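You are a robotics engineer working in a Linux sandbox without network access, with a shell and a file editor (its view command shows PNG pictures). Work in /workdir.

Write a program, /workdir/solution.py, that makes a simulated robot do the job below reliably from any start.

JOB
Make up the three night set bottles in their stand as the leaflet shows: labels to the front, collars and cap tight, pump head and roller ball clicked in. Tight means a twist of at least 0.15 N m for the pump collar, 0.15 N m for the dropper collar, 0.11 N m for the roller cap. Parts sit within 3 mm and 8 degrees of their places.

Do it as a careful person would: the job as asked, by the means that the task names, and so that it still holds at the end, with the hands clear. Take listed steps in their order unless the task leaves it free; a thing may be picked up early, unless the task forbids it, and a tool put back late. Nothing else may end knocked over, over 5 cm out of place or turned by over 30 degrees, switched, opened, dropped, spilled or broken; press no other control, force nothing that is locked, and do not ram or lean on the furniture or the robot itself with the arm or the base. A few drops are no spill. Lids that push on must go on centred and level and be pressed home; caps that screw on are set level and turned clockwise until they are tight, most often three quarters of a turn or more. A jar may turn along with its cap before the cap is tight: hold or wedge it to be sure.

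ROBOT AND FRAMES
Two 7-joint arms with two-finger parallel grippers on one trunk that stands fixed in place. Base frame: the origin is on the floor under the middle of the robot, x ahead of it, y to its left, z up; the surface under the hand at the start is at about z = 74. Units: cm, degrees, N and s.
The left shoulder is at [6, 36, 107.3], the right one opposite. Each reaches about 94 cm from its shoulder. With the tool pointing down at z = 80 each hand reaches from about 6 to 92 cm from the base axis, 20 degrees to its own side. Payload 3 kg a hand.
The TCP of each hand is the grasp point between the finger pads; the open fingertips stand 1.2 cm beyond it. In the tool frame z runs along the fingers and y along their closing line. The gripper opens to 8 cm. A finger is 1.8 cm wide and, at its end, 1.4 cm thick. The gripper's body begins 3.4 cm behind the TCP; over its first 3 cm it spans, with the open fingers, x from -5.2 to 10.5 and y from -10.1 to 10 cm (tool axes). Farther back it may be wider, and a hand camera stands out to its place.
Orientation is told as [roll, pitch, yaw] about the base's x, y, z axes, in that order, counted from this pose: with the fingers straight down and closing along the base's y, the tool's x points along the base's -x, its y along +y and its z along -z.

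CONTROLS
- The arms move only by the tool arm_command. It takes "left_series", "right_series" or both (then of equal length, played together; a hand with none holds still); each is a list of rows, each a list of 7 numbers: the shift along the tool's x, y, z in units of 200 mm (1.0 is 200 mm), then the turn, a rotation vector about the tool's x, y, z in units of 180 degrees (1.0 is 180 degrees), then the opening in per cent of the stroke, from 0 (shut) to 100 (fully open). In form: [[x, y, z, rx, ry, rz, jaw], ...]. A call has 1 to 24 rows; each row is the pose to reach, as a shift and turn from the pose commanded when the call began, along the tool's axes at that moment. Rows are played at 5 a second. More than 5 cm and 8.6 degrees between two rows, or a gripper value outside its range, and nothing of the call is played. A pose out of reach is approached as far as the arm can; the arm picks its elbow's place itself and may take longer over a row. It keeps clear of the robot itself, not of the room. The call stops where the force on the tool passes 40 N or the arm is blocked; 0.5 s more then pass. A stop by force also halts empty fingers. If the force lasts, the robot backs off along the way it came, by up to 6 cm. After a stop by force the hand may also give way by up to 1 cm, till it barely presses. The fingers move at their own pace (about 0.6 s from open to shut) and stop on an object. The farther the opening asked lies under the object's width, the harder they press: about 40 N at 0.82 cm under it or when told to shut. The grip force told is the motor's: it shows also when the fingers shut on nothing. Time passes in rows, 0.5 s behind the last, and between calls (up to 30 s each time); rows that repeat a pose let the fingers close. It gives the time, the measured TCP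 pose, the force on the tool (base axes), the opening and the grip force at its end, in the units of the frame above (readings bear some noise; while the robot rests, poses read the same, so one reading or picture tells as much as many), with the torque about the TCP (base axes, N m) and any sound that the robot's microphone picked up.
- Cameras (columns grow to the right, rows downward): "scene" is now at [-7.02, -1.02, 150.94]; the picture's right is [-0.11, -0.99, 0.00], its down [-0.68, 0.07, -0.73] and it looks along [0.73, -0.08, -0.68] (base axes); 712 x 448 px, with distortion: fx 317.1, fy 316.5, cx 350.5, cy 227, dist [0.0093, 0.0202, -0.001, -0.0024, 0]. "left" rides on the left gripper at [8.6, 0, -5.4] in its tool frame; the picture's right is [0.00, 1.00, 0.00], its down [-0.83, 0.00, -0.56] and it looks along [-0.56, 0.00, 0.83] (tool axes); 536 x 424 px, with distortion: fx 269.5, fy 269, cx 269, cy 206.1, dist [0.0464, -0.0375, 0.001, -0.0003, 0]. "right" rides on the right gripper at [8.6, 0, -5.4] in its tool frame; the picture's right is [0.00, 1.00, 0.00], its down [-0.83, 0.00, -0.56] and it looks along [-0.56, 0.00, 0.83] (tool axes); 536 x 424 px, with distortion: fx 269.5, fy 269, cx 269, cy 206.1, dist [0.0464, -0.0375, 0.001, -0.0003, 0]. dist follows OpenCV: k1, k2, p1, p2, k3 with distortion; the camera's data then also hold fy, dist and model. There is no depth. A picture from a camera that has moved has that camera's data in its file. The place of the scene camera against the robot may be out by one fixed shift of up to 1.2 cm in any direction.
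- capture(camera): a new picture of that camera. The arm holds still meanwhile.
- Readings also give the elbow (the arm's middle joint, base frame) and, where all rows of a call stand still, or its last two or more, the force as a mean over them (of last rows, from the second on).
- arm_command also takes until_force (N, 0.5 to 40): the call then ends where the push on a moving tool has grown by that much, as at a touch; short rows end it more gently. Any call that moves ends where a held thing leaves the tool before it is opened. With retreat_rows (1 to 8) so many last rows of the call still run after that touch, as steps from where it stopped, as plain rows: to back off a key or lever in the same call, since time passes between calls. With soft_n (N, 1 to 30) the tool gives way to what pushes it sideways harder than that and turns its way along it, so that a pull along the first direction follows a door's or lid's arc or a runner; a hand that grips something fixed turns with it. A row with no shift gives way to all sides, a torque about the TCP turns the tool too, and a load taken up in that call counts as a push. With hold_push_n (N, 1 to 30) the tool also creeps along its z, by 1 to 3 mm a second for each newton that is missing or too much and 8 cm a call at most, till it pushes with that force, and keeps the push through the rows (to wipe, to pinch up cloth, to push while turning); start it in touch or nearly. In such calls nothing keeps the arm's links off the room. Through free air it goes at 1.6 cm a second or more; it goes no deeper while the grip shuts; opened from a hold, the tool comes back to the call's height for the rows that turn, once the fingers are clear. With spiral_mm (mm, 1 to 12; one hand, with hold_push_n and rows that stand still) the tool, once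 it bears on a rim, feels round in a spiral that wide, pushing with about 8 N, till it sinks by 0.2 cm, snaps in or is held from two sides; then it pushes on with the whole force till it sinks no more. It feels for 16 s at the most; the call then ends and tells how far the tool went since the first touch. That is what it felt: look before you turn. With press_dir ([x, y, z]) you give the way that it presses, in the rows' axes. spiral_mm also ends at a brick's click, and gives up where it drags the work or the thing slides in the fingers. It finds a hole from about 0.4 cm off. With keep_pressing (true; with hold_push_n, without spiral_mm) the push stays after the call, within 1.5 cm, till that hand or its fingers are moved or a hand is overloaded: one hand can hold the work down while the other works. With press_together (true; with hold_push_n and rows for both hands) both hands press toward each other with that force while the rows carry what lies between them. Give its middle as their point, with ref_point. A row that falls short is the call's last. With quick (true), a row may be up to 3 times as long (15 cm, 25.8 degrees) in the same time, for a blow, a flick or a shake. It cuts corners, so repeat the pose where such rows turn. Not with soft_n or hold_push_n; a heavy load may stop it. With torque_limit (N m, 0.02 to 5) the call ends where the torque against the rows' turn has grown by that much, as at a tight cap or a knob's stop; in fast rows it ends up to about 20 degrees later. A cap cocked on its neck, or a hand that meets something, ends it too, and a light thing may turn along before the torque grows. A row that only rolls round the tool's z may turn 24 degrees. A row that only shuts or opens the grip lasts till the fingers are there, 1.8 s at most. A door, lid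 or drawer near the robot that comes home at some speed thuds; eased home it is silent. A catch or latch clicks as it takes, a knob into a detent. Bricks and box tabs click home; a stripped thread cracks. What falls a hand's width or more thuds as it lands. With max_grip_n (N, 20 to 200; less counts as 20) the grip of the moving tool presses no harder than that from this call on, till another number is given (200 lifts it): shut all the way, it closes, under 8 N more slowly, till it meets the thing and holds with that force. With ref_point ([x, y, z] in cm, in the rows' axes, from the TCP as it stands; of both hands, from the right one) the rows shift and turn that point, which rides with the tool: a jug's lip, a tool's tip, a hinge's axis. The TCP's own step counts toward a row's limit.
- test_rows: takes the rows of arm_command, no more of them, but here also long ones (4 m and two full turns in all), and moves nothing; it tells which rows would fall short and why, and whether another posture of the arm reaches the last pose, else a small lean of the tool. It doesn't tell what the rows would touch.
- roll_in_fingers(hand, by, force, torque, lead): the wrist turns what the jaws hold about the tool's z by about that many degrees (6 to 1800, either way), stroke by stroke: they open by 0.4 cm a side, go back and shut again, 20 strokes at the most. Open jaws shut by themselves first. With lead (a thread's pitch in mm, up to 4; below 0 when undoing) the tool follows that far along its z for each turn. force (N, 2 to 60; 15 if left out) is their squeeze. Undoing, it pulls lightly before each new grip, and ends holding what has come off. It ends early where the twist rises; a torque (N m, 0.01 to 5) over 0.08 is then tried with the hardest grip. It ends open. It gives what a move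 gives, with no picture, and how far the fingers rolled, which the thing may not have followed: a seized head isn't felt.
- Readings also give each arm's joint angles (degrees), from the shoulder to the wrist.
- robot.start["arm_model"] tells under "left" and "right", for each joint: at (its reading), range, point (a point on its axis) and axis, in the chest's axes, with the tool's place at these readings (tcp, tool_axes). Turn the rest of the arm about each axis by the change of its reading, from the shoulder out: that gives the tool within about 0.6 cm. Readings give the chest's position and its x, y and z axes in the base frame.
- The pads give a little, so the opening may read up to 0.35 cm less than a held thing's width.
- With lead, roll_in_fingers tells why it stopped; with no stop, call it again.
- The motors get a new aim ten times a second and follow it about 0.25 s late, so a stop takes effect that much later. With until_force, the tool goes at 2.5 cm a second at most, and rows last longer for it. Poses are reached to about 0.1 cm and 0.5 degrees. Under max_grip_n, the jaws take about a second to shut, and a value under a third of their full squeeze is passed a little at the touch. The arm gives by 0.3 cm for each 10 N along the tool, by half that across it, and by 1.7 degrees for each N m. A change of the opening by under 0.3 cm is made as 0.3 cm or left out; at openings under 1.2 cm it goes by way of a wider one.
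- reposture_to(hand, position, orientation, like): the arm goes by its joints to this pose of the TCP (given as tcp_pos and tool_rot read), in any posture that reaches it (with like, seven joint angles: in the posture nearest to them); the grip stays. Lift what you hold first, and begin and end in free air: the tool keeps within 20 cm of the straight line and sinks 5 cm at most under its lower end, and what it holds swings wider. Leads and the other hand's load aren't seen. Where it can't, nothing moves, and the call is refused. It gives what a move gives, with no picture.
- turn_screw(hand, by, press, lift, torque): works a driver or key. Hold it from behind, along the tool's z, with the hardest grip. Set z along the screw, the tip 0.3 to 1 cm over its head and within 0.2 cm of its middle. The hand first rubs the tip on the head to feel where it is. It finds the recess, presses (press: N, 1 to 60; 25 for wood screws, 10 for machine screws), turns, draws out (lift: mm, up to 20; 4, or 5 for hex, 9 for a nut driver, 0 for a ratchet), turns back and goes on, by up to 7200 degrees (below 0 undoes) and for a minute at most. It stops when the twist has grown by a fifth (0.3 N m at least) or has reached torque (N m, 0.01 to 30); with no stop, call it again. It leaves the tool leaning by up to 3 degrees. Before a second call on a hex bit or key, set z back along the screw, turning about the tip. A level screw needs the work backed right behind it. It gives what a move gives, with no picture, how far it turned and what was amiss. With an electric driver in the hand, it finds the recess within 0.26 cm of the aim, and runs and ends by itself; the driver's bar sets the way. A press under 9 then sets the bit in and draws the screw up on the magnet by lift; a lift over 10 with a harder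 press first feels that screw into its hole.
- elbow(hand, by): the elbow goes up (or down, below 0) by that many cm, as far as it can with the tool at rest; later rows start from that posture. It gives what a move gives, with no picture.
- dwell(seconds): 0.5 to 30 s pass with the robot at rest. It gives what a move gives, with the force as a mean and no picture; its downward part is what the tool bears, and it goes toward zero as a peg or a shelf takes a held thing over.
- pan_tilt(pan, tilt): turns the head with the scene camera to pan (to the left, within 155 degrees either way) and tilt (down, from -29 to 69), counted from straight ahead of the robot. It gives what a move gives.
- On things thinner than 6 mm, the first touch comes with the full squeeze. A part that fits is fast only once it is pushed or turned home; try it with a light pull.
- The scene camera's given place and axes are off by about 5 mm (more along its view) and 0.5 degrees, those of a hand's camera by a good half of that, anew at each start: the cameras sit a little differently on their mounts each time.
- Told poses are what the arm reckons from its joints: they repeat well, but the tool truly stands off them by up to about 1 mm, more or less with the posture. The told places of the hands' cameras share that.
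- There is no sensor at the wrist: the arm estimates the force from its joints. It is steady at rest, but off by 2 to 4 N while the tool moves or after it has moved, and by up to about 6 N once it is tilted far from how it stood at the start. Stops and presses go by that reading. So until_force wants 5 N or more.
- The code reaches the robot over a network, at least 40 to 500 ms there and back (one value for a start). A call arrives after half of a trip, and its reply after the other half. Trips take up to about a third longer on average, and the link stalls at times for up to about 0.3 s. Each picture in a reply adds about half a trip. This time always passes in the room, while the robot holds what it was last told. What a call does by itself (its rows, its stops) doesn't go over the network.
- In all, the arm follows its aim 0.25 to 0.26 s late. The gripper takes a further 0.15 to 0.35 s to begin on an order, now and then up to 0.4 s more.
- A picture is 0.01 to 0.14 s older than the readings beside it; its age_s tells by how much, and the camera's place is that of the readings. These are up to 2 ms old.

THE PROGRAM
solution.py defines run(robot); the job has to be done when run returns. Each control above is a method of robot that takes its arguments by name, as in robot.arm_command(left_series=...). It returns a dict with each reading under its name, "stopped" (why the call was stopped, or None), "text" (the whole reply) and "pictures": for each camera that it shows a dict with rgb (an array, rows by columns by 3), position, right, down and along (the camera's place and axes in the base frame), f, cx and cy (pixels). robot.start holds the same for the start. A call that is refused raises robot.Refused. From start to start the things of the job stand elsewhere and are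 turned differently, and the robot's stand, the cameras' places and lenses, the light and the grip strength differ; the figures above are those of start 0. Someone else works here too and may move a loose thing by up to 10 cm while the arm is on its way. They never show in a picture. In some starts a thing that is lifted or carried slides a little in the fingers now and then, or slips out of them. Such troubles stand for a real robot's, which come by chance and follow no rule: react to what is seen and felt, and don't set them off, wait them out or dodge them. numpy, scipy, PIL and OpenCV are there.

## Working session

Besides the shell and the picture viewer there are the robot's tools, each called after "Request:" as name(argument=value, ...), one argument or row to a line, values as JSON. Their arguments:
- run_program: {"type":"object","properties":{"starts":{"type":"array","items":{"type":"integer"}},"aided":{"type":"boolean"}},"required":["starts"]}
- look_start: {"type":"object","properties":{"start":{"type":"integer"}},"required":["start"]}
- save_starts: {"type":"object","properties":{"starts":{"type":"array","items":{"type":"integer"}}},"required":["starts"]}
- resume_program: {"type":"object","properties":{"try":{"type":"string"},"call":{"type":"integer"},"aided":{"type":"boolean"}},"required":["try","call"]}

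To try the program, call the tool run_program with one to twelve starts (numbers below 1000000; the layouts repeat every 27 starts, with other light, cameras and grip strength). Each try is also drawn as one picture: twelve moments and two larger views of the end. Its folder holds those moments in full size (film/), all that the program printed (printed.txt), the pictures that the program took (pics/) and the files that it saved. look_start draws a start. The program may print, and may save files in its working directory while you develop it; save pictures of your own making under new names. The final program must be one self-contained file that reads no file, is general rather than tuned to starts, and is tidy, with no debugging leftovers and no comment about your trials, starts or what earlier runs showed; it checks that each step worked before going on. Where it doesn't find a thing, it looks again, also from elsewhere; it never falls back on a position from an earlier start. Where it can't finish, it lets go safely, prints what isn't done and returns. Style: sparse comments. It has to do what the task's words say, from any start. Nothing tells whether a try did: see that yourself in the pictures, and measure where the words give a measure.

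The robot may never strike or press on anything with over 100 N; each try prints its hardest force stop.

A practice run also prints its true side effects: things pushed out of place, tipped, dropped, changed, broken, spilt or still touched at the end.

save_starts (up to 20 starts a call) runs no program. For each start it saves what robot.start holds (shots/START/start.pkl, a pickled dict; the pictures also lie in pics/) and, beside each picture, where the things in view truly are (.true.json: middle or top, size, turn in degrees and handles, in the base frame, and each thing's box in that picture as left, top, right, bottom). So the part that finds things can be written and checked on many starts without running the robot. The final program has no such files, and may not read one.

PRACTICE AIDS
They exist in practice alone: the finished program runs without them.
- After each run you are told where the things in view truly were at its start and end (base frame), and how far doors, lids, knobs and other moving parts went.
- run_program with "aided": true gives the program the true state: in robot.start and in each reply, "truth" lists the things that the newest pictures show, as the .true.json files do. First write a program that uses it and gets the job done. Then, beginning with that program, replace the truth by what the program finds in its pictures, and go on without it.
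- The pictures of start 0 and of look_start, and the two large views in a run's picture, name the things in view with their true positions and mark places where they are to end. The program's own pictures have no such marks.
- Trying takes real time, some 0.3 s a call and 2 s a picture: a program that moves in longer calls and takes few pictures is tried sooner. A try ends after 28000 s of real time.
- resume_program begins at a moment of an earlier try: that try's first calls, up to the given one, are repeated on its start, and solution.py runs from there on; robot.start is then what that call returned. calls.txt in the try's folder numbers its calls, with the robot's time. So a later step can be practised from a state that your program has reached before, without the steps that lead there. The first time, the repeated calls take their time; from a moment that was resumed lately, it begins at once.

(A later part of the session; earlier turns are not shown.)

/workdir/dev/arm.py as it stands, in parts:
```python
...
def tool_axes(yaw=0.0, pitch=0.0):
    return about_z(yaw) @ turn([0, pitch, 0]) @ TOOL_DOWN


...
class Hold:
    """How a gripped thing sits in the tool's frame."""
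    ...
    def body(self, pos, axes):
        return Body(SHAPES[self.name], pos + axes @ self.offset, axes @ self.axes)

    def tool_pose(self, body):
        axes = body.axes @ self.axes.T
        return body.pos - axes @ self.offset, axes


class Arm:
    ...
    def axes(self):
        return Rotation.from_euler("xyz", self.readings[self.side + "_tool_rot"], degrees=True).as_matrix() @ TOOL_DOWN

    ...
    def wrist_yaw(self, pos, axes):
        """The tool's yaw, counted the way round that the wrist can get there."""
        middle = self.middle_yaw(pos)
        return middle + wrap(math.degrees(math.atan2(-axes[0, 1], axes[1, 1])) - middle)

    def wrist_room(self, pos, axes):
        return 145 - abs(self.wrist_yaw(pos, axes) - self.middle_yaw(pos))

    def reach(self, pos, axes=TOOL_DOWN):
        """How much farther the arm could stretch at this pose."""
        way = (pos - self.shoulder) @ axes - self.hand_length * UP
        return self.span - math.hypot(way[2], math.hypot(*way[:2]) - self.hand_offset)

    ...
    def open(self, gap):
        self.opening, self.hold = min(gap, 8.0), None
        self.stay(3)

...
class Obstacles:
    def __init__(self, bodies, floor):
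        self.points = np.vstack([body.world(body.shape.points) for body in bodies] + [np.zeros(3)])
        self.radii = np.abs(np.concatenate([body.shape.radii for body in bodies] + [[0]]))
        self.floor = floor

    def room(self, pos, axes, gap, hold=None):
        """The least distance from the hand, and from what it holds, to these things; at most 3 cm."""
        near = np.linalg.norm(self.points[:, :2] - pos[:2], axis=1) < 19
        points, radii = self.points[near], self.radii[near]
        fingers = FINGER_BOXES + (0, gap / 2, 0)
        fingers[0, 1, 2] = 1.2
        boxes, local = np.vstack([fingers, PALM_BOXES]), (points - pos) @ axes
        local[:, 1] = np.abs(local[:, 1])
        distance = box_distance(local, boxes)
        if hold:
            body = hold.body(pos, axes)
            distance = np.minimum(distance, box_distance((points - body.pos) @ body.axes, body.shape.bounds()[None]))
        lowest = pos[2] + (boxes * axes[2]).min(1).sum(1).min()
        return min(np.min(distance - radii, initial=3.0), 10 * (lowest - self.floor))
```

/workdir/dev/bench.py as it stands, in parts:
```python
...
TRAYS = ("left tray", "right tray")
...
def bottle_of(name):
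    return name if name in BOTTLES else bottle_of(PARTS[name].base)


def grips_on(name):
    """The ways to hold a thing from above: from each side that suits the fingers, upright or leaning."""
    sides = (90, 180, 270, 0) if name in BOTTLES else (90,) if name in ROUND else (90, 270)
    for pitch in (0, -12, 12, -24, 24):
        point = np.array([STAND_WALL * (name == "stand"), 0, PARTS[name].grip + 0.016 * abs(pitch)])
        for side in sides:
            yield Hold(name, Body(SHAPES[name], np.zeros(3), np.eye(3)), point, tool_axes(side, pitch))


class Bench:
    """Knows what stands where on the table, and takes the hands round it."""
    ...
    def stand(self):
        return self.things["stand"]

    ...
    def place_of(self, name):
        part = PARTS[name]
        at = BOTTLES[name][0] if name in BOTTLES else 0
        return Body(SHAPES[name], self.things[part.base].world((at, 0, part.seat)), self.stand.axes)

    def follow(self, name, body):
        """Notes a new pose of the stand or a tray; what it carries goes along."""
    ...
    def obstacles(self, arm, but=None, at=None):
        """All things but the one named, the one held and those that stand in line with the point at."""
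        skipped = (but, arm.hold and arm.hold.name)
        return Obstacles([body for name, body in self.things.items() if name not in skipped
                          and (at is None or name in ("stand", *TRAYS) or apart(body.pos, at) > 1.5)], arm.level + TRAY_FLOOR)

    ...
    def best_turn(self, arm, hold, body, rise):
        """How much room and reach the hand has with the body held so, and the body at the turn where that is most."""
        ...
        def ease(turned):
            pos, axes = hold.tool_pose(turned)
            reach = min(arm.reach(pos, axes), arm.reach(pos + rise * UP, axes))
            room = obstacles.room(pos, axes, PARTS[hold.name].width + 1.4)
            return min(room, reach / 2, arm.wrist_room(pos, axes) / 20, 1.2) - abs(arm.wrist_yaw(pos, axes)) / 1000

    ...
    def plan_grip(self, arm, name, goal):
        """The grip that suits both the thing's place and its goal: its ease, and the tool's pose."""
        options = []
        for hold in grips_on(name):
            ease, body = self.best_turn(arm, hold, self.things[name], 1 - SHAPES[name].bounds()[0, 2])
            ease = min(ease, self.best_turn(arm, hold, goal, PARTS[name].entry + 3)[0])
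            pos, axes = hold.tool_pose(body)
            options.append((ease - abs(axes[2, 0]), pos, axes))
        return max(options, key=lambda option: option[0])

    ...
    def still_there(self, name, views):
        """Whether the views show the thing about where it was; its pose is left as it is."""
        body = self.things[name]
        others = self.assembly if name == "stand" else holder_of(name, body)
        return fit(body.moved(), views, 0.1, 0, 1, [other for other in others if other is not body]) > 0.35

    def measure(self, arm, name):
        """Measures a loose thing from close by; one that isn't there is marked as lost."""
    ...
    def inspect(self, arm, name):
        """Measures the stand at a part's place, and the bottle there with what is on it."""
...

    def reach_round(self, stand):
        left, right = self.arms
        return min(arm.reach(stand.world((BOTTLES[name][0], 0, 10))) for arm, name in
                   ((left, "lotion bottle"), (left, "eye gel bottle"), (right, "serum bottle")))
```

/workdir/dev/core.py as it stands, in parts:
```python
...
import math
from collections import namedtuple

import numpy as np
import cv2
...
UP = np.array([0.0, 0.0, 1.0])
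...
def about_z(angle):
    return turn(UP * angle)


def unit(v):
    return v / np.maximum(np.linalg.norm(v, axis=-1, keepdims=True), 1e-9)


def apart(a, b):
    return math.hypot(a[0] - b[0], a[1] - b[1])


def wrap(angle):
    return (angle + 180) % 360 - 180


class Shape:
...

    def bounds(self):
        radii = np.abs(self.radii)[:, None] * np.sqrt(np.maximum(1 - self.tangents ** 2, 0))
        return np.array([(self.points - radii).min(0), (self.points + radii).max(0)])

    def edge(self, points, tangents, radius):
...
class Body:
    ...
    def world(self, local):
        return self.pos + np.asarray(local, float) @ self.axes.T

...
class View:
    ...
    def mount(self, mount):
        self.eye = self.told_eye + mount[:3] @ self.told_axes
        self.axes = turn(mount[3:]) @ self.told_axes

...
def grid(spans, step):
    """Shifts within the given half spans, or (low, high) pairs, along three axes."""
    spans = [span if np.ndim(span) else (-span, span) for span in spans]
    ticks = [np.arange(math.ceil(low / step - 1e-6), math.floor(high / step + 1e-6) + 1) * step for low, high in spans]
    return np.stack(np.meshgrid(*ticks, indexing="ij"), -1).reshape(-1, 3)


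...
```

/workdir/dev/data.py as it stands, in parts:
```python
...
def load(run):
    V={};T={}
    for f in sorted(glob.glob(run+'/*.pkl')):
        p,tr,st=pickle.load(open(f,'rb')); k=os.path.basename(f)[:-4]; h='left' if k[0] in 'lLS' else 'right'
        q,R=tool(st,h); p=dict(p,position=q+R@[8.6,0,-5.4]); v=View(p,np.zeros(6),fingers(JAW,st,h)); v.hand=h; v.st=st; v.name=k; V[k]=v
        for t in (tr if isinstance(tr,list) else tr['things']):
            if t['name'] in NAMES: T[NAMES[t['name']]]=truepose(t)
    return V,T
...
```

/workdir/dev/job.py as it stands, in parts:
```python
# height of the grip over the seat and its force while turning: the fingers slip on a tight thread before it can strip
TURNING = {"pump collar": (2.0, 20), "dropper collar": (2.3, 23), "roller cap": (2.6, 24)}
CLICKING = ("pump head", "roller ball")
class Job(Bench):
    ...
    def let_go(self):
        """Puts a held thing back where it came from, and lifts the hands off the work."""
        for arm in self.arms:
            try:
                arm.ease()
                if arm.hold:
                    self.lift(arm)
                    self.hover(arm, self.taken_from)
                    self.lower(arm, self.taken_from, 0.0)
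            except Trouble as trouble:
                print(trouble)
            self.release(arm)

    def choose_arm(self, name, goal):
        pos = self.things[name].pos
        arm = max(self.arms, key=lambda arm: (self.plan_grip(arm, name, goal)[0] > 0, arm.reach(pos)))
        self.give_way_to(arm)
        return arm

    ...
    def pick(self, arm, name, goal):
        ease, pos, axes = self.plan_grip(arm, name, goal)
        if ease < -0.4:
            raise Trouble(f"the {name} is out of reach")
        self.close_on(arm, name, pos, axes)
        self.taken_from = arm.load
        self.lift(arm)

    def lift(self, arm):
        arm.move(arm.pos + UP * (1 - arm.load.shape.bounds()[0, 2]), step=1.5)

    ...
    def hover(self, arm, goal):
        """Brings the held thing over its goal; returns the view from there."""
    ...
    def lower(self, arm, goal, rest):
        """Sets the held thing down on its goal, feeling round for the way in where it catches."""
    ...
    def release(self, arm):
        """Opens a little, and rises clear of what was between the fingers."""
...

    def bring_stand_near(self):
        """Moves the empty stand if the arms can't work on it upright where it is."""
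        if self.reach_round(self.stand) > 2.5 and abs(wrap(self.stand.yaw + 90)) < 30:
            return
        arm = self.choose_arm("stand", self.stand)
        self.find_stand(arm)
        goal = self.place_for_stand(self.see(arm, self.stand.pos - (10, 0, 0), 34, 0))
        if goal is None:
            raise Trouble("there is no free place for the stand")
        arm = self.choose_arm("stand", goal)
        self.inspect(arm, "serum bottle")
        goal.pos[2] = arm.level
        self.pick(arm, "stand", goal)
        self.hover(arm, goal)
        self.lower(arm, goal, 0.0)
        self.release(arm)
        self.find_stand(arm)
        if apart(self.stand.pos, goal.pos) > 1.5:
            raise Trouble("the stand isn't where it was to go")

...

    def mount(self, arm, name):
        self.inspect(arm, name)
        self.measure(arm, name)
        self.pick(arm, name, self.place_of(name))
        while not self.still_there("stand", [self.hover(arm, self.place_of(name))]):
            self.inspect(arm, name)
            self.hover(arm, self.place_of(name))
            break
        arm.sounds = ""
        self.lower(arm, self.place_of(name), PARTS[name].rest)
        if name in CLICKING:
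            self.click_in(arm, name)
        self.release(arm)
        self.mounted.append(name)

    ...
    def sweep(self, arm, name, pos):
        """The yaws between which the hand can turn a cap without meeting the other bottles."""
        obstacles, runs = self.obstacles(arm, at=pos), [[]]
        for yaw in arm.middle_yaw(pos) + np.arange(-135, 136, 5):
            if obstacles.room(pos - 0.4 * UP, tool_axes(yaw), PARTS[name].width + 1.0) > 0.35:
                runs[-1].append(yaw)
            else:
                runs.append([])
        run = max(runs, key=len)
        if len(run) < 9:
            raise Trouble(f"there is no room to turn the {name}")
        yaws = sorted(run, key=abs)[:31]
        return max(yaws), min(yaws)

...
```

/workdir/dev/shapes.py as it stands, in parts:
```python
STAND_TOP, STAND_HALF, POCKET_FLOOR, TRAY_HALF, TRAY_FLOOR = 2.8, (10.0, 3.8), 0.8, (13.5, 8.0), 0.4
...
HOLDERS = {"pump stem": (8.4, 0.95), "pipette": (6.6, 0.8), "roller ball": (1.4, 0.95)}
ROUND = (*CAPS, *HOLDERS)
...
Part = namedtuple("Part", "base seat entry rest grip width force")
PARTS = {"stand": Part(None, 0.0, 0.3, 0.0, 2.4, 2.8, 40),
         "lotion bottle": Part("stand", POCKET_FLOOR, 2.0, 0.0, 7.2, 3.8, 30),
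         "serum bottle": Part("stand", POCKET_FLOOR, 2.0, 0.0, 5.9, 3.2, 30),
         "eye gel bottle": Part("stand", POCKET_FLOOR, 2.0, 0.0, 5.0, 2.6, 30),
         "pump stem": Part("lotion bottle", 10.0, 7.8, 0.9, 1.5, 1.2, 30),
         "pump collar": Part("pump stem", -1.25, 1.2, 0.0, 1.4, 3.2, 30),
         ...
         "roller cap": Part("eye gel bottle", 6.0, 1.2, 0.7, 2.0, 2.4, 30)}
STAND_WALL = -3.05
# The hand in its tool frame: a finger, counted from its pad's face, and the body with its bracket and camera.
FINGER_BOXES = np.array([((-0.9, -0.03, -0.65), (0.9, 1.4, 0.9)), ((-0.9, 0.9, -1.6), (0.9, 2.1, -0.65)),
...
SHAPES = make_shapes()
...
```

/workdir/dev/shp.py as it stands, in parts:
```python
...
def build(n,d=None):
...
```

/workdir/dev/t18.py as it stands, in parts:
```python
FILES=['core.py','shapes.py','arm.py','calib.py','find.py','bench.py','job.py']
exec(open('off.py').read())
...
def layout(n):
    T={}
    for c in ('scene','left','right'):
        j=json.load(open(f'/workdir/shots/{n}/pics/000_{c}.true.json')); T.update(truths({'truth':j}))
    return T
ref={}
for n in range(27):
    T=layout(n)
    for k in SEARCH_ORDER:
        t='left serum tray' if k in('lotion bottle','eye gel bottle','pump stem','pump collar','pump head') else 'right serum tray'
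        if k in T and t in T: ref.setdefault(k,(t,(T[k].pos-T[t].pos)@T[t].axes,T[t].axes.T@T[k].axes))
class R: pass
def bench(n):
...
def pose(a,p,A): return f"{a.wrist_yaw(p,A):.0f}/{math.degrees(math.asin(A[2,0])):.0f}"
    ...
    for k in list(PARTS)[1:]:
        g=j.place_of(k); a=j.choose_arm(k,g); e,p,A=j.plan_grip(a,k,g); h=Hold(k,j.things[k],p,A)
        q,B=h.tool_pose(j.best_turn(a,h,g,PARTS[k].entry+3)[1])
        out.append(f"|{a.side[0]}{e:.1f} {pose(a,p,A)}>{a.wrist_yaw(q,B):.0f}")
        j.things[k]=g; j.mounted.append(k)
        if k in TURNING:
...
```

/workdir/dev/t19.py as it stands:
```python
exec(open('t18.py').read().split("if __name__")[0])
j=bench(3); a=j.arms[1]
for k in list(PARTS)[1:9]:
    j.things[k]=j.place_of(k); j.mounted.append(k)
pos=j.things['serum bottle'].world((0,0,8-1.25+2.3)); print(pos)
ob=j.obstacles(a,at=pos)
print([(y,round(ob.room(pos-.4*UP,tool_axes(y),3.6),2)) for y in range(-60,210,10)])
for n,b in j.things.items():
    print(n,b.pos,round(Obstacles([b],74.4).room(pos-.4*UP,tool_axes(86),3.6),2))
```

```bash
cd /workdir/dev; python3 - <<'E'
s=open('job.py').read()
s=s.replace('"dropper collar": (2.3, 23)','"dropper collar": (2.5, 23)')
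s=s.replace('''obstacles.room(pos - 0.4 * UP, tool_axes(yaw), PARTS[name].width + 1.0) > 0.35''','''obstacles.room(pos, tool_axes(yaw), PARTS[name].width + 1.0) > 0.25''')
s=s.replace("run = max(runs, key=len)\n","run = max(runs, key=len)[1:-1]\n")
open('job.py','w').write(s)
E
python3 t18.py
```

```text
Traceback (most recent call last):
  File "/workdir/dev/t18.py", line 45, in <module>
    b=bottle_of(k); f,l=j.sweep(a,k,j.things[b].world((0,0,BOTTLES[b][5]-1.25+TURNING[k][0]))); out.append(f"S{f-l:.0f}")
                        ~~~~~~~^^^^^^^^^^^^^^^^^^^^^^^^^^^^^^^^^^^^^^^^^^^^^^^^^^^^^^^^^^^^^^^
  File "<string>", line 1318, in sweep
Trouble: there is no room to turn the dropper collar
```

```bash
cd /workdir/dev; sed -i 's/8-1.25+2.3/8-1.25+2.5/; s/pos-.4\*UP/pos/g; s/round(ob.room(\(.*\),2))/float(round(ob.room(\1,2)))/; s/range(-60,210,10)/range(30,150,5)/' t19.py; python3 t19.py | head -2; python3 - <<'E'
exec(open('t18.py').read().split("if __name__")[0])
b=SHAPES['pump head']; print(b.bounds(), (b.points[:,2]+np.abs(b.radii)).max())
E
```

```text
[72.9   4.2  84.05]
[(30, -0.08), (35, 0.28), (40, 0.82), (45, 1.28), (50, 1.31), (55, 0.88), (60, 0.5), (65, 0.23), (70, 0.17), (75, 0.27), (80, 0.35), (85, 0.38), (90, 0.37), (95, 0.31), (100, 0.21), (105, 0.18), (110, 0.38), (115, 0.72), (120, 0.94), (125, 1.09), (130, 1.29), (135, 1.24), (140, 0.88), (145, 0.56)]
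[[-0.9  -2.39  0.  ]
 [ 0.9   0.9   1.72]] 2.4963636363636366
```

```bash
cd /workdir/dev; python3 - <<'E'
s=open('core.py').read()
s=s.replace('''    def bounds(self):
        radii = np.abs(self.radii)[:, None] * np.sqrt(np.maximum(1 - self.tangents ** 2, 0))
        return np.array([(self.points - radii).min(0), (self.points + radii).max(0)])
''','''    @cached_property
    def surface(self):
        u = unit(np.cross(self.tangents, np.eye(3)[np.abs(self.tangents).argmin(1)])) * self.radii[:, None]
        v = np.cross(self.tangents, u)
        points = np.vstack([self.points + u * math.cos(a) + v * math.sin(a) for a in np.arange(4) * np.pi / 4])
        return points[np.unique(np.round(points / 0.2), axis=0, return_index=True)[1]]

    @cached_property
    def bounds(self):
        return np.array([self.surface.min(0), self.surface.max(0)])
''').replace("from collections import namedtuple\n","from collections import namedtuple\nfrom functools import cached_property\n")
open('core.py','w').write(s)
s=open('arm.py').read()
s=s.replace('''        self.points = np.vstack([body.world(body.shape.points) for body in bodies] + [np.zeros(3)])
        self.radii = np.abs(np.concatenate([body.shape.radii for body in bodies] + [[0]]))
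''','''        self.points = np.vstack([body.world(body.shape.surface) for body in bodies] + [np.zeros(3)])
''').replace('''        near = np.linalg.norm(self.points[:, :2] - pos[:2], axis=1) < 19
        points, radii = self.points[near], self.radii[near]
''','''        points = self.points[np.linalg.norm(self.points[:, :2] - pos[:2], axis=1) < 16]
''').replace("np.min(distance - radii, initial=3.0)","np.min(distance, initial=3.0)")
open('arm.py','w').write(s)
for f in ('arm.py','bench.py','job.py'):
    s=open(f).read().replace("bounds()","bounds"); open(f,'w').write(s)
E
python3 t19.py | head -2; python3 t18.py;  python3 - <<'E'
exec(open('t18.py').read().split("if __name__")[0])
for n,b in SHAPES.items():
    if len(b.points): print(n,len(b.surface),b.bounds.round(2).tolist())
E
```

```text
[72.9   4.2  84.05]
[(30, 0.0), (35, 0.28), (40, 0.82), (45, 1.29), (50, 1.31), (55, 0.89), (60, 0.55), (65, 0.36), (70, 0.34), (75, 0.38), (80, 0.43), (85, 0.45), (90, 0.44), (95, 0.4), (100, 0.35), (105, 0.34), (110, 0.44), (115, 0.73), (120, 0.94), (125, 1.09), (130, 1.3), (135, 1.37), (140, 1.13), (145, 0.7)]
0 [73.5 -5.7] -1.3 -> [-7.  0.] 4.2 r 1.2 -7/0 |l1.0 -72/0>-97 |r0.9 69/-12>83 |l0.6 -98/0>-97 |l1.2 4/0>-7 |l1.2 4/0>-7 S150 |l0.9 -106/0>-187 |r1.1 -1/0>128 |r1.1 -1/0>128 S95 |r1.1 44/0>23 |r1.2 -16/0>38 S150
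1 [75.2 -6.1] -3.5 -> [-7.  3.] 3.9 r 1.2 -1/0 |l1.0 -76/0>-91 |r0.9 58/-12>89 |l0.6 -102/0>-91 |l1.2 0/0>-1 |l1.2 0/0>-1 S150 |l0.9 -110/0>-181 |r1.1 3/0>134 |r1.1 -12/0>134 S100 |r1.1 33/0>29 |r1.2 -27/0>44 S150
stand 376 [[-9.98, -3.8, 0.89], [9.98, 3.8, 2.8]]
tray 780 [[-13.5, -8.0, 1.05], [13.5, 8.0, 1.35]]
lotion bottle 1998 [[-1.88, -1.9, 0.0], [1.88, 1.88, 9.96]]
serum bottle 1524 [[-1.59, -1.6, 0.0], [1.59, 1.59, 7.96]]
eye gel bottle 1286 [[-1.28, -1.3, 0.0], [1.28, 1.28, 7.16]]
pump collar 152 [[-1.6, -1.6, 0.0], [1.6, 1.6, 1.75]]
dropper collar 152 [[-1.3, -1.3, 0.0], [1.3, 1.3, 1.8]]
roller cap 184 [[-1.2, -1.2, 0.0], [1.2, 1.2, 3.15]]
pump stem 448 [[-1.14, -1.14, -7.68], [1.14, 1.14, 2.6]]
pipette 354 [[-0.83, -0.83, -5.08], [0.83, 0.83, 3.19]]
roller ball 152 [[-0.76, -0.76, -0.8], [0.76, 0.76, 0.88]]
pump head 229 [[-0.9, -2.37, 0.0], [0.9, 0.9, 1.72]]
pump stem holder 392 [[-0.95, -0.95, -8.4], [0.95, 0.95, -0.02]]
pipette holder 320 [[-0.8, -0.8, -6.6], [0.8, 0.8, -0.02]]
roller ball holder 112 [[-0.95, -0.95, -1.4], [0.95, 0.95, -0.02]]
pad 25 [[-0.87, 0.3, -0.65], [0.87, 1.42, 0.85]]Traceback (most recent call last):
  File "/workdir/dev/t18.py", line 28, in <module>
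    t0=time.time(); j=bench(n); s=j.stand; out=[f"{n} {s.pos[:2]} {j.reach_round(s):.1f}"]
                      ~~~~~^^^
  File "/workdir/dev/t18.py", line 22, in bench
    for s in('left','right'): t=T[s+' serum tray']; j.things[s+' tray']=Body(SHAPES['tray'],t.pos,t.axes)
                                ~^^^^^^^^^^^^^^^^^
KeyError: 'left serum tray'
```

```bash
cd /workdir/dev; python3 - <<'E'
s=open('bench.py').read()
s=s.replace('''def grips_on(name):''','''def length_below(name):
    return PARTS[name].entry if name in HOLDERS else 0.0


def grips_on(name):''')
s=s.replace("1 - SHAPES[name].bounds[0, 2])","1 + length_below(name))").replace("arm.wrist_room(pos, axes) / 20, 1.2)","arm.wrist_room(pos, axes) / 20, 1.0)").replace("ease - abs(axes[2, 0])","ease - 2 * abs(axes[2, 0])")
s=s.replace("(self.plan_grip","(self.plan_grip")
open('bench.py','w').write(s)
s=open('job.py').read()
s=s.replace("UP * (1 - arm.load.shape.bounds[0, 2])","UP * (1 + length_below(arm.hold.name))").replace("min(SHAPES[name].bounds[0, 2], 0)","-length_below(name)")
s=s.replace("if ease < -0.4:","if ease < -0.8:").replace("self.plan_grip(arm, name, goal)[0] > 0,","self.plan_grip(arm, name, goal)[0] > -0.4,")
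open('job.py','w').write(s)
s=open('t18.py').read()
s=s.replace("T=layout(n)\n    for k,(t,p,A)","T=layout(n)\n    for k,(t,p,A) in ref.items():\n        if t not in T and k in T: B=T[k].axes@A.T; T[t]=Body(None,T[k].pos-B@p,B)\n    for k,(t,p,A)")
s=s.replace("t0=time.time(); j=bench(n);","t0=time.time()\n    try: j=bench(n)\n    except KeyError: print(n,'skip'); continue\n    pass;")
open('t18.py','w').write(s)
E
python3 t18.py | sed 's/ |/|/g'
```

```text
0 [73.5 -5.7] -1.3 -> [-7.  0.] 4.2 r 1.0 -7/0|l0.9 -72/0>-97|r0.5 69/-12>83|l0.6 -98/0>-97|l1.0 4/0>-7|l1.0 4/0>-7 S150|l0.8 -106/0>-187|r0.9 -1/0>53|r0.9 -1/0>128 S95|r1.0 44/0>23|r1.0 -16/0>38 S150
1 [75.2 -6.1] -3.5 -> [-7.  3.] 3.9 r 1.0 -1/0|l0.9 -76/0>-91|r0.5 58/-12>89|l0.6 -102/0>-91|l1.0 0/0>-1|l1.0 0/0>-1 S150|l0.8 -110/0>-181|r0.9 3/0>59|r0.9 3/0>134 S100|r1.0 33/0>29|r1.0 -27/0>44 S150
2 [77.3 10.1] -4.2 -> [-8. -3.] 4.1 l 1.0 -4/0|l0.9 -76/0>-94|r0.5 72/-12>86|l0.6 -102/0>-94|l1.0 0/0>-4|l1.0 -0/0>-4 S150|l0.9 70/0>-4|r0.9 2/0>56|r0.9 2/0>131 S100|r1.0 -43/0>26|r1.0 -13/0>41 S150
3 [72.9  4.2] 2.6|l0.9 -76/0>-94|r0.5 76/-12>86|l0.6 -102/0>-94|l1.0 0/0>-4|l1.0 0/0>-4 S150|l0.9 70/0>-4|r0.9 6/0>56|r0.9 6/0>131 S100|r1.0 -39/0>26|r1.0 -9/0>41 S150
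4 [73.7 -6. ] -2.1 -> [-7.  1.] 4.1 r 1.0 -2/0|l0.9 -80/0>-92|r0.5 70/-12>88|l0.6 -106/0>-92|l1.0 -4/0>-2|l1.0 -4/0>-2 S150|l0.8 -114/0>-182|r0.9 -0/0>58|r0.9 -0/0>133 S100|r1.0 45/0>28|r1.0 -15/0>43 S150
5 [73.5  4. ] 2.2 -> [-2. -1.] 4.3 l 1.0 2/0|l0.9 -82/0>-88|r0.5 72/-12>92|l0.6 -108/0>-88|l1.0 -6/0>2|l1.0 -6/0>2 S150|l0.9 64/0>2|r0.9 2/0>62|r0.9 2/0>137 S100|r1.0 -43/0>-28|r1.0 -13/0>-43 S150
6 [78.5 -5.5] -6.5 -> [-12.   2.] 4.5 r 0.6 6/-12|l0.9 -76/0>-84|r0.5 62/-12>96|l0.6 -102/0>-84|l1.0 0/0>6|l1.0 -0/0>6 S150|l0.8 -110/0>-174|r0.9 7/0>66|r0.9 7/0>141 S100|r1.0 37/0>-24|r1.0 -23/0>-39 S150
7 [ 80. -10.] -9.7 -> [-13.   3.] 2.5 r 0.6 0/-12|l0.9 -77/0>-90|r0.5 80/-12>90|l-0.1 -13/0>0|l1.0 -1/0>0|l1.0 -1/0>0 S150|l0.8 -111/0>-180|r0.5 -5/0>60|r0.9 -5/0>135 S100|r1.0 -35/0>-30|r1.0 -5/0>45 S150
8 [75. -5.] -2.8 -> [-7.  2.] 4.1 r 1.0 0/0|l0.9 -79/0>-90|r0.5 68/-12>90|l0.6 -105/0>-90|l1.0 -3/0>0|l1.0 -3/0>0 S150|l0.8 67/0>0|r0.9 -2/0>60|r0.9 -2/0>135 S100|r1.0 43/0>-30|r1.0 -17/0>45 S150
9 [74.7 -5.7] -2.8 -> [-7.  2.] 4.1 r 1.0 -2/0|l0.9 -76/0>-92|r0.5 67/-12>88|l0.6 -102/0>-92|l1.0 0/0>-2|l1.0 0/0>-2 S150|l0.8 -110/0>-182|r0.9 -3/0>58|r0.9 -3/0>133 S100|r1.0 42/0>28|r1.0 -18/0>43 S150
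10 [76.4 -4.9] -2.9 -> [-7.  2.] 4.0 r 0.6 -11/0|l0.9 -76/0>-101|r0.5 69/-12>79|l0.6 -102/0>-101|l1.0 0/0>4|l1.0 0/0>4 S150|l0.8 -110/0>-191|r1.0 -1/0>49|r0.9 -1/0>124 S100|r1.0 44/0>19|r1.0 -16/0>34 S150
11 [78.2  4.2] -1.9 -> [-7.  0.] 4.1 l 1.0 4/0|l0.9 -76/0>-86|r0.5 71/-12>94|l0.6 -102/0>-86|l1.0 0/0>4|l1.0 -0/0>4 S150|l0.9 70/0>4|r0.9 1/0>64|r0.9 1/0>139 S100|r1.0 -44/0>-26|r1.0 -14/0>-41 S150
12 [75.  5.] 0.4 -> [-3. -2.] 4.0 l 1.0 0/0|l0.9 -76/0>-90|r0.5 67/-12>90|l0.6 -102/0>-90|l1.0 -0/0>0|l1.0 0/0>0 S150|l0.9 70/0>0|r0.9 -3/0>60|r0.9 -3/0>135 S100|r1.0 42/0>-30|r1.0 -18/0>45 S150
13 [72.2  5.5] 2.5|l0.9 -76/0>-86|r0.5 83/-12>94|l0.6 -102/0>-86|l1.0 -0/0>4|l1.0 -0/0>4 S150|l0.9 70/0>4|r0.9 -2/0>64|r0.9 -2/0>139 S100|r1.0 -32/0>-26|r1.0 -2/0>-41 S150
14 [72.  -9.2] -2.8 -> [-8.  1.] 4.1 r 1.0 -1/0|l0.9 -76/0>-91|r0.5 64/-12>89|l0.6 -102/0>-91|l1.0 0/0>-1|l1.0 0/0>-1 S150|l0.8 -110/0>-181|r0.9 -6/0>59|r0.9 -6/0>134 S100|r1.0 39/0>29|r1.0 -21/0>44 S150
15 [74.3  4.5] 1.3 -> [-3. -1.] 4.4 l 1.0 3/0|l0.9 -74/0>-87|r0.5 72/-12>93|l0.6 -100/0>-87|l1.0 2/0>3|l1.0 2/0>3 S150|l0.9 72/0>3|r0.9 2/0>63|r0.9 2/0>138 S100|r1.0 -43/0>-27|r1.0 -13/0>-42 S150
16 [72.2  0.3] 2.3 -> [-2.  1.] 4.5 l 1.0 2/0|l0.9 -76/0>-88|r0.5 77/-12>92|l0.6 -102/0>-88|l1.0 -0/0>2|l1.0 0/0>2 S150|l0.9 70/0>2|r0.9 7/0>62|r0.9 7/0>137 S100|r1.0 -38/0>-28|r1.0 -8/0>-43 S150
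17 [72.3 -5.3] -1.3 -> [-6.  1.] 4.1 r 1.0 7/0|l0.9 -76/0>-83|r0.5 62/-12>97|l0.6 -102/0>-83|l1.0 0/0>7|l1.0 0/0>7 S150|l0.8 -110/0>-173|r0.9 7/0>67|r0.9 7/0>142 S100|r1.0 37/0>-23|r1.0 -23/0>-38 S150
18 [ 72.6 -11.2] -4.5 -> [-11.   1.] 4.4 r 1.0 0/0|l0.9 -76/0>-90|r0.5 72/-12>90|l0.6 -102/0>-90|l1.0 -0/0>0|l1.0 0/0>0 S150|l0.8 -110/0>-180|r0.9 2/0>60|r0.9 2/0>135 S100|r1.0 -43/0>-30|r1.0 -13/0>45 S150
19 [75.  0.] -0.1 -> [-5.  0.] 4.1 r 0.6 0/-12|l0.9 -79/0>-90|r0.5 67/-12>90|l0.6 -105/0>-90|l1.0 -3/0>0|l1.0 -3/0>0 S150|l0.9 67/0>0|r0.9 -3/0>60|r0.9 -3/0>135 S100|r1.0 42/0>-30|r1.0 -18/0>45 S150
20 [72.   0.4] 2.9|l0.9 -76/0>-93|r0.5 63/-12>87|l0.6 -102/0>-93|l1.0 0/0>-3|l1.0 -0/0>-3 S150|l0.9 70/0>-3|r0.9 -7/0>57|r0.9 -7/0>132 S100|r1.0 38/0>27|r1.0 -22/0>42 S150
21 [81.9 -8.4] -13.5 -> [-15.   4.] 4.1 r -0.4 70/-24|l0.9 -84/0>-90|r0.5 80/-12>90|l0.3 -110/0>-90|l0.7 7/0>-0|l1.0 7/0>-0 S150|l0.9 62/0>-0|r0.9 -5/0>60|r0.9 -5/0>135 S100|r1.0 -35/0>-30|r1.0 -5/0>45 S150
22 [ 75. -10.] -5.7 -> [-12.   1.] 4.2 r 1.0 0/0|l0.9 -76/0>-90|r0.5 65/-12>90|l0.6 -102/0>-90|l1.0 -0/0>0|l1.0 0/0>0 S150|l0.8 -110/0>-180|r0.9 -5/0>60|r0.9 -5/0>135 S100|r1.0 40/0>-30|r1.0 -20/0>45 S150
23 [80.  5.] -3.9 -> [-8. -2.] 4.0 l 0.6 0/-12|l0.9 -76/0>-90|r0.5 59/-12>90|l0.6 -102/0>-90|l1.0 0/0>0|l1.0 -0/0>0 S150|l0.9 70/0>0|r0.9 4/0>60|r0.9 4/0>135 S100|r1.0 34/0>-30|r1.0 -26/0>45 S150
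24 [70.4 10.4] 1.3 -> [-2. -2.] 4.1 l 1.0 -1/0|l0.9 -76/0>-91|r0.5 71/-12>89|l0.6 -102/0>-91|l1.0 -0/0>-1|l1.0 -0/0>-1 S150|l0.9 70/0>-1|r0.9 1/0>59|r0.9 1/0>134 S100|r1.0 -44/0>29|r1.0 -14/0>44 S150
25 [73.1 -6. ] -1.8 -> [-7.  1.] 4.4 r 1.0 0/0|l0.9 -80/0>-90|r0.5 78/-12>90|l0.6 -106/0>-90|l1.0 -4/0>0|l1.0 -4/0>0 S150|l0.8 -114/0>-180|r0.9 -7/0>60|r0.9 -7/0>135 S100|r1.0 -37/0>-30|r1.0 -7/0>45 S150
26 [72. -6.] -1.4 -> [-6.  1.] 4.0 r 1.0 6/0|l0.9 -76/0>-84|r0.5 74/-12>96|l0.6 -102/0>-84|l1.0 0/0>6|l1.0 0/0>6 S150|l0.8 -110/0>-174|r0.9 4/0>66|r0.9 4/0>141 S100|r1.0 -41/0>-24|r1.0 -11/0>-39 S150
6.130499362945557
```

```bash
cd /workdir/dev; python3 - <<'E'
s=open('bench.py').read()
s=s.replace("return min(room, reach / 2,","return min(2.5 * room, reach / 2,")
open('bench.py','w').write(s)
E
cat > t19.py <<'E'
exec(open('t18.py').read().split("if __name__")[0])
for n,d in ((7,(-13,3,0)),(21,(-15,4,0))):
    j=bench(n); a=j.arms[0]; g=Body(SHAPES['stand'],j.stand.pos+d,about_z(-90))
    for b in j.arms:
        print([ (pose(b,*h.tool_pose(j.stand)),round(j.best_turn(b,h,j.stand,1)[0],1),round(j.best_turn(b,h,g,3)[0],1)) for h in grips_on('stand')].__repr__().replace('np.float64',''))
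    j.follow('stand',g)
    for k in list(PARTS)[1:3]: j.things[k]=j.place_of(k); j.mounted.append(k)
    k='eye gel bottle'; print(j.things[k].pos)
    for h in grips_on(k):
        p,A=h.tool_pose(j.things[k]); q,B=h.tool_pose(j.place_of(k))
        print(pose(a,p,A),*[f'{x:.1f}' for x in (a.reach(p,A),j.obstacles(a,k).room(p,A,4),a.reach(q,B),j.obstacles(a,k).room(q,B,4))],end=' | ')
    print()
E
python3 t19.py
```

```text
[('0/0', (-2.7), 1.0), ('-180/0', (-2.9), 0.8), ('0/-12', (-1.1), 1.0), ('-180/-12', (-4.8), 0.8), ('0/12', (-4.6), 1.0), ('-180/12', (-1.3), 0.8), ('0/-24', (0.2), 1.0), ('-180/-24', (-6.8), (-0.4)), ('0/24', (-6.6), (-0.2)), ('-180/24', (-0.0), 0.8)]
[('0/0', (0.3), 1.0), ('180/0', (0.1), 0.8), ('0/-12', 1.0, 1.0), ('180/-12', (-1.9), 0.8), ('0/12', (-1.7), 1.0), ('180/12', 0.8, 0.8), ('0/-24', 1.0, 1.0), ('180/-24', (-4.0), 0.8), ('0/24', (-3.9), 1.0), ('180/24', 0.8, 0.8)]
[81.9  8.9 74.4]
-13/0 -0.2 3.0 2.2 0.0 | 77/0 -0.2 3.0 2.2 1.3 | -193/0 -0.2 3.0 2.2 0.0 | -103/0 -0.2 3.0 2.2 0.7 | -13/-12 3.6 3.0 5.2 0.0 | 77/-12 -0.8 3.0 -0.6 1.9 | -193/-12 -4.5 3.0 -1.2 0.0 | -103/-12 0.1 3.0 4.6 0.0 | -13/12 -4.5 3.0 -1.2 0.0 | 77/12 0.1 3.0 4.6 0.4 | -193/12 3.6 3.0 5.2 0.0 | -103/12 -0.8 3.0 -0.6 1.9 | -13/-24 6.6 3.0 7.6 0.0 | 77/-24 -1.7 3.0 -3.6 2.0 | -193/-24 -9.1 3.0 -4.9 0.0 | -103/-24 0.2 2.7 6.5 0.0 | -13/24 -9.1 3.0 -4.9 0.0 | 77/24 0.2 3.0 6.5 0.0 | -193/24 6.6 3.0 7.6 0.0 | -103/24 -1.7 3.0 -3.6 2.0 | 
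[('-110/0', (-5.5), 1.0), ('70/0', (-5.5), 0.8), ('-110/-12', (-5.2), 1.0), ('70/-12', (-5.9), 0.8), ('-110/12', (-5.9), 1.0), ('70/12', (-5.2), 0.8), ('-110/-24', (-5.1), 1.0), ('70/-24', (-6.4), (0.3)), ('-110/24', (-6.5), (0.4)), ('70/24', (-5.1), 0.8)]
[('-110/0', (-1.7), 1.0), ('70/0', (-1.6), 0.8), ('-110/-12', (-3.0), 1.0), ('70/-12', (-0.5), 0.8), ('-110/12', -1.5, 1.0), ('70/12', (-3.0), 0.8), ('-110/-24', (-4.5), 1.0), ('70/-24', (0.5), 0.8), ('-110/24', -1.5, 1.0), ('70/24', (-4.5), 0.8)]
[81.9 12.4 74.4]
-20/0 0.9 3.0 3.8 0.0 | 70/0 0.9 3.0 3.8 1.3 | -200/0 0.9 3.0 3.8 0.0 | -110/0 0.9 3.0 3.8 0.7 | -20/-12 4.7 3.0 6.9 0.0 | 70/-12 0.9 3.0 1.2 1.9 | -200/-12 -3.5 3.0 0.4 0.0 | -110/-12 0.6 3.0 6.1 0.0 | -20/12 -3.5 3.0 0.4 0.0 | 70/12 0.6 3.0 6.1 0.4 | -200/12 4.7 3.0 6.9 0.0 | -110/12 0.9 3.0 1.2 1.9 | -20/-24 7.7 3.0 9.3 0.0 | 70/-24 0.7 3.0 -1.8 2.0 | -200/-24 -8.1 3.0 -3.4 0.0 | -110/-24 -0.1 2.7 8.0 0.0 | -20/24 -8.1 3.0 -3.4 0.0 | 70/24 -0.1 3.0 8.0 0.0 | -200/24 7.7 3.0 9.3 0.0 | -110/24 0.7 3.0 -1.8 2.0 | 
```

```bash
cd /workdir/dev; python3 - <<'E'
s=open('shapes.py').read()
s=s.replace("STAND_WALL = -3.05\n","STAND_WALLS = (-3.05, 3.15)\n").replace("0.3, 0.0, 2.4, 2.8, 40)","0.3, 0.0, 2.4, 2.9, 40)")
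open('shapes.py','w').write(s)
s=open('bench.py').read()
s=s.replace('''        point = np.array([STAND_WALL * (name == "stand"), 0, PARTS[name].grip + 0.016 * abs(pitch)])
        for side in sides:
            yield Hold(name, Body(SHAPES[name], np.zeros(3), np.eye(3)), point, tool_axes(side, pitch))
''','''        for side in sides:
            for at in STAND_WALLS if name == "stand" else (0,):
                point = np.array([at, 0, PARTS[name].grip + 0.016 * abs(pitch)])
                yield Hold(name, Body(SHAPES[name], np.zeros(3), np.eye(3)), point, tool_axes(side, pitch))
''')
s=s.replace('''    def reach_round(self, stand):''','''    def free_spot(self, arm, name):
        """An upright pose on a tray, in easy reach and away from the other things."""
        others = [body.pos for other, body in self.things.items() if other not in (name, *TRAYS)]
        spots = np.vstack([self.things[tray].world(grid((10, 4.5, 0), 1.5)) for tray in TRAYS])
        spot = max(spots, key=lambda pos: min(*(apart(pos, other) for other in others), arm.reach(pos + 6 * UP) + 2, 9)
                   - apart(pos, self.things[name].pos) / 20)
        return Body(SHAPES[name], np.r_[spot[:2], arm.level + TRAY_FLOOR], self.stand.axes)

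    def reach_round(self, stand):''')
open('bench.py','w').write(s)
s=open('job.py').read()
s=s.replace('''        self.pick(arm, "stand", goal)
        self.hover(arm, goal)
        self.lower(arm, goal, 0.0)
        self.release(arm)
''','''        self.pick(arm, "stand", goal)
        self.put_down(arm, goal)
''')
s=s.replace('''                    self.lift(arm)
                    self.hover(arm, self.taken_from)
                    self.lower(arm, self.taken_from, 0.0)
''','''                    self.lift(arm)
                    self.put_down(arm, self.taken_from)
''')
s=s.replace('''    def bring_stand_near(self):''','''    def put_down(self, arm, goal):
        self.hover(arm, goal)
        self.lower(arm, goal, 0.0)
        self.release(arm)

    def bring_stand_near(self):''')
s=s.replace('''    def mount(self, arm, name):
        self.inspect(arm, name)
        self.measure(arm, name)
        self.pick(arm, name, self.place_of(name))
        while not self.still_there("stand", [self.hover(arm, self.place_of(name))]):
            self.inspect(arm, name)
            self.hover(arm, self.place_of(name))
            break
''','''    def mount(self, arm, name):
        if name not in HOLDERS and self.plan_grip(arm, name, self.place_of(name))[0] < 0.3:
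            spot = self.free_spot(arm, name)
            self.measure(arm, name)
            self.pick(arm, name, spot)
            self.put_down(arm, spot)
        self.inspect(arm, name)
        self.measure(arm, name)
        self.pick(arm, name, self.place_of(name))
        if not self.still_there("stand", [self.hover(arm, self.place_of(name))]):
            self.inspect(arm, name)
            self.hover(arm, self.place_of(name))
''')
open('job.py','w').write(s)
s=open('t18.py').read()
s=s.replace("e,p,A=j.plan_grip(a,k,g); h=","e,p,A=j.plan_grip(a,k,g)\n        if e<.3 and k not in HOLDERS:\n            sp=j.free_spot(a,k); e,p,A=j.plan_grip(a,k,sp); out.append(f'ASIDE {sp.pos} {e:.1f} {pose(a,p,A)}'); j.things[k]=sp; e,p,A=j.plan_grip(a,k,g)\n        h=")
s=s.replace("for n in range(27):\n    t0","for n in (0,7,21,23,6):\n    t0")
open('t18.py','w').write(s)
E
python3 t18.py | sed 's/ |/|/g'
cat > dbg.py <<'E'


import pickle as _pk, time as _time, builtins as _bi
np.set_printoptions(suppress=True, linewidth=200, precision=2)
_LOG = open("log.txt", "w")
_N = [0]
_TR = {}
_JOB = [None]
NAMES={'bottle stand':'stand','dropper pipette':'pipette','left serum tray':'left tray','right serum tray':'right tray'}
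def log(*a):
    _bi.print(f"[{_N[0]}]", *a, file=_LOG, flush=True)
def print(*a):
    log("!!", *a)
    if str(a[0]).startswith("Not done"): _bi.print(*a)
def seed_truth(t):
    t = t or []
    for x in (t if isinstance(t, list) else t["things"]): _TR[NAMES.get(x["name"], x["name"])] = dict(x, n=_N[0])
_call = Arm.call
def _dcall(self, control, **k):
    _N[0] += 1
    try: r = _call(self, control, **k)
    except Trouble as e: log("  CALL FAILED", control, e); raise
    seed_truth(r.get("truth"))
    opts = {a: b for a, b in k.items() if not a.endswith("_series")}
    extra = [l for l in r["text"].split("\n") if not l.startswith(("t:", "left_", "right_", "chest", "head pan", "left joints", "right joints", "pictures"))]
    if control != "capture":
        log(f"  {r['t']:.0f}s {self.side[0]} {control[:4]}{len(k.get(self.side + '_series', []))} {opts or ''} p{self.pos} r{r[self.side + '_tool_rot']} F{r[self.side + '_ft_force']} Tz{r[self.side + '_ft_torque'][2]} g{self.gap}/{r[self.side + '_grasp_force']}", *extra)
    else:
        p = r["pictures"][k["camera"]]; j = _JOB[0]
        state = dict(things={n: (b.pos, b.axes) for n, b in j.things.items()}, mounted=list(j.mounted), hold=self.hold and (self.hold.name, self.hold.offset, self.hold.axes), level=self.level)
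        _pk.dump((dict(p, rgb=cv2.imencode(".png", p["rgb"])[1]), dict({a: b for a, b in self.readings.items() if a not in ("pictures", "text", "arm_model")}, state=state), self.side, self.mount, self.eye_in_tool), open(f"v{_N[0]:04d}.pkl", "wb"))
        log("  capture", k["camera"])
    return r
Arm.call = _dcall
def truth_body(name):
    t = _TR[name]; p = np.array(t["centre"], float); R = about_z(t["yaw"])
    p[2] -= {"stand": 1.4, "lotion bottle": 5, "serum bottle": 4, "eye gel bottle": 3.6, "pump collar": .9, "dropper collar": .9, "roller cap": 1.6, "pump head": .9, "pump stem": -2.6, "pipette": -1.4, "roller ball": .3}.get(name, p[2] - 74)
    if name == "pump head": p += R @ [0, .75, 0]
    return Body(None, p, R)
def err(name, body):
    if name not in _TR or body is None: return f"{None if body is None else body.pos}"
    t = truth_body(name)
    return f"{body.pos} e{body.pos - t.pos}" + ("" if name in ROUND else f" eyaw {wrap(body.yaw - t.yaw):.1f}") + f" tilt {body.tilt:.1f}/{_TR[name].get('tilt')}" + (" STALE" if _TR[name]["n"] < _N[0] - 3 else "")
_LAST = {}
def _note(fname):
    f = globals()[fname]
    def g(*a, **k):
        r = f(*a, **k); _LAST.setdefault(fname, []).append(round(float(r), 2)); return r
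    globals()[fname] = g
for _f in ("fit", "likeness", "calibrate_on_stand", "calibrate_on_pads"): _note(_f)
def _hook(cls, m, after=None):
    f = getattr(cls, m, None)
    if f is None: return
    def g(self, *a, **k):
        names = [x for x in a if isinstance(x, str)]; saved = dict(_LAST); _LAST.clear()
        if after is None: log("==", m, *names)
        try: r = f(self, *a, **k)
        except Trouble:
            if after: log("-- FAILED", m, *names, {a: b[-4:] for a, b in _LAST.items()})
            raise
        if after: log("--", m, *names, after(self, r, *a), *[f"{a[:4]}{b[-4:]}" for a, b in _LAST.items()])
        _LAST.clear(); _LAST.update(saved)
        return r
    setattr(cls, m, g)
for _m in ("survey", "bring_stand_near", "fit_part", "search", "let_go", "screw", "start_thread", "level_collar", "click_in", "put_down", "stand_up"): _hook(Job, _m)
_hook(Job, "calibrate", lambda j, r, a: f"{a.side} {a.mount} {err('stand', j.stand)}")
_hook(Job, "find_things", lambda j, r, a, c, v: "".join(f"\n     {n} {j.scores.get(n, 0):.2f} {err(n, b)}" for n, b in j.things.items() if apart(b.pos, c) < 20 and 'holder' not in n))
_hook(Job, "measure", lambda j, r, a, n: err(n, j.things[n]))
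_hook(Job, "still_there", lambda j, r, n, v: r)
_hook(Job, "find_stand", lambda j, r, a: err("stand", j.stand))
_hook(Job, "track_stand", lambda j, r, *a: f"{r} {err('stand', j.stand)}")
_hook(Job, "inspect", lambda j, r, a, n: " | ".join(f"{m[:7]} {err(m, j.things[m])}" for m in j.mounted if bottle_of(m) == bottle_of(n)))
_hook(Job, "check_load", lambda j, r, a, v: f"{a.hold.name} {r} {err(a.hold.name, a.load)}")
_hook(Job, "lower", lambda j, r, a, g, rest: f"{a.hold.name} left {a.load.pos[2] - g.pos[2]:.2f} {a.load.pos - g.pos}")
_hook(Job, "sits", lambda j, r, a, n, *x: f"{r} miss {j.things[n].pos - j.place_of(n).pos} {err(n, j.things[n])}")
_hook(Job, "bottle_rose", lambda j, r, a, l: f"{r} true {_TR.get('lotion bottle', {}).get('foot_top_z')}")
_hook(Job, "after_drop", lambda j, r, a: f"h {a.pos[2] - j.things['lotion bottle'].pos[2] - 12.85:.2f} true {_TR.get('pump collar', {}).get('centre')} t{_TR.get('pump collar', {}).get('tilt')}")
_hook(Job, "pick", lambda j, r, a, n, g: f"{a.side} yaw {a.yaw:.0f} pitch {math.degrees(math.asin(a.axes[2, 0])):.0f} gap {a.gap}")
_init = Job.__init__
def _dinit(self, robot):
    _init(self, robot); _JOB[0] = self; seed_truth(robot.start.get("truth"))
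Job.__init__ = _dinit
_run = run
def run(robot):
    try: _run(robot)
    except Exception as e:
        import traceback; log(traceback.format_exc()); _bi.print("CRASH", repr(e)[:200])
    log("END", *[f"\n  {n} {t['centre']} y{t['yaw']} t{t.get('tilt')}" for n, t in _TR.items()])
E
./build.sh core.py shapes.py arm.py calib.py find.py bench.py job.py dbg.py; python3 -m pyflakes ../solution.py 2>&1 | head
```

```text
0 [73.5 -5.7] -1.3 -> [-7.  0.] 4.2 r 1.0 -7/0|l0.9 -72/0>-97|r0.5 69/0>83|l0.9 -98/0>-97|l1.0 4/0>-7|l1.0 4/0>-7 S150|l0.8 -106/0>-187|r1.0 -1/0>-37|r0.9 -1/0>53 S95|r1.0 -1/0>-7|r1.0 -1/0>23 S150
7 [ 80. -10.] -9.7 -> [-13.   3.] 2.5 r 1.0 0/0|l0.9 -77/0>-90|r0.5 80/0>90 ASIDE [75.843  7.554 74.4  ] 0.6 -13/-12|l0.9 -90/0>-90|l1.0 -1/0>0|l1.0 -1/0>0 S150|l0.8 -111/0>-180|r0.5 -5/0>-30|r0.9 -5/0>60 S100|r1.0 -5/0>0|r1.0 -5/0>30 S150
21 [81.9 -8.4] -13.5 -> [-15.   4.] 4.1 r 0.7 70/0|l0.9 -84/0>-90|r0.5 80/0>90|l0.3 -110/0>-90|l0.7 7/0>-0|l1.0 7/0>-0 S150|l0.9 62/0>-0|r1.0 -5/0>-30|r0.9 -5/0>60 S100|r1.0 -5/0>0|r1.0 -5/0>30 S150
23 [80.  5.] -3.9 -> [-8. -2.] 4.0 l 0.6 0/-12|l0.9 -76/0>-90|r0.5 59/-12>90|l0.9 -102/0>-90|l1.0 0/0>0|l1.0 -0/0>0 S150|l0.9 70/0>0|r1.0 4/0>-30|r0.9 4/0>60 S100|r1.0 4/0>0|r1.0 -11/0>30 S150
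6 [78.5 -5.5] -6.5 -> [-12.   2.] 4.5 r 1.0 6/0|l0.9 -76/0>-84|r0.5 62/0>96|l0.9 -102/0>-84|l1.0 0/0>6|l1.0 -0/0>6 S150|l0.8 -110/0>-174|r1.0 7/0>-24|r0.9 7/0>66 S100|r1.0 7/0>6|r1.0 -8/0>-24 S150
6.921824932098389
python3.13: No module named pyflakes
```

```bash
cd /workdir/dev; python3 - <<'E'
s=open('bench.py').read()
s=s.replace('''            return min(2.5 * room, reach / 2, arm.wrist_room(pos, axes) / 20, 1.0) - abs(arm.wrist_yaw(pos, axes)) / 1000
''','''            return (min(2.5 * room, reach / 2, arm.wrist_room(pos, axes) / 20, 1.0)
                    - max(1.5 - room, 0) / 8 - abs(arm.wrist_yaw(pos, axes)) / 1000)
''')
open('bench.py','w').write(s)
s=open('job.py').read()
s=s.replace("[0] < 0.3:","[0] < 0.2:")
open('job.py','w').write(s)
E
sed -i 's/e<.3/e<.2/' t18.py; python3 t18.py | sed 's/ |/|/g'; ./build.sh core.py shapes.py arm.py calib.py find.py bench.py job.py dbg.py
cat > mk.sh <<'E'
#!/bin/bash
cd /workdir/dev; ./build.sh core.py shapes.py arm.py calib.py find.py bench.py job.py "$@"
E
chmod +x mk.sh
```

```text
0 [73.5 -5.7] -1.3 -> [-7.  0.] 4.2 r 1.0 -7/0|l0.9 -72/0>-97|r0.5 69/-12>83|l0.8 -98/0>-97|l1.0 4/0>-7|l1.0 4/0>-7 S150|l0.8 -106/0>-187|r0.9 -1/0>38|r0.9 -1/0>53 S95|r0.9 -1/0>38|r1.0 -16/0>38 S150
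7 [ 80. -10.] -9.7 -> [-13.   3.] 2.5 r 1.0 0/0|l0.9 -77/0>-90|r0.5 80/-12>90 ASIDE [75.843  7.554 74.4  ] 0.6 -13/-12|l0.8 -90/0>-90|l1.0 -1/0>0|l1.0 -1/0>0 S150|l0.8 -111/0>-180|r0.5 -5/0>-45|r0.8 -5/0>60 S100|r0.9 10/0>45|r1.0 -5/0>45 S150
21 [81.9 -8.4] -13.5 -> [-15.   4.] 4.1 r 0.7 70/0|l0.9 -84/0>-90|r0.5 80/-12>90|l0.3 -110/0>-90|l0.7 7/0>-0|l1.0 7/0>-0 S150|l0.9 62/0>-0|r0.9 -5/0>-45|r0.8 -5/0>60 S100|r0.9 10/0>45|r1.0 -5/0>45 S150
23 [80.  5.] -3.9 -> [-8. -2.] 4.0 l 0.6 0/-12|l0.9 -76/0>-90|r0.5 59/-12>90|l0.8 -102/0>-90|l1.0 0/0>0|l1.0 -0/0>0 S150|l0.9 70/0>0|r0.9 4/0>-45|r0.8 -11/0>60 S100|r0.9 34/0>45|r1.0 -26/0>45 S150
6 [78.5 -5.5] -6.5 -> [-12.   2.] 4.5 r 1.0 6/0|l0.9 -76/0>-84|r0.5 62/-12>96|l0.8 -102/0>-84|l1.0 0/0>6|l1.0 -0/0>6 S150|l0.8 -110/0>-174|r0.9 7/0>-39|r0.8 -8/0>66 S100|r0.9 -8/0>-39|r1.0 -23/0>-39 S150
6.9787681102752686
```

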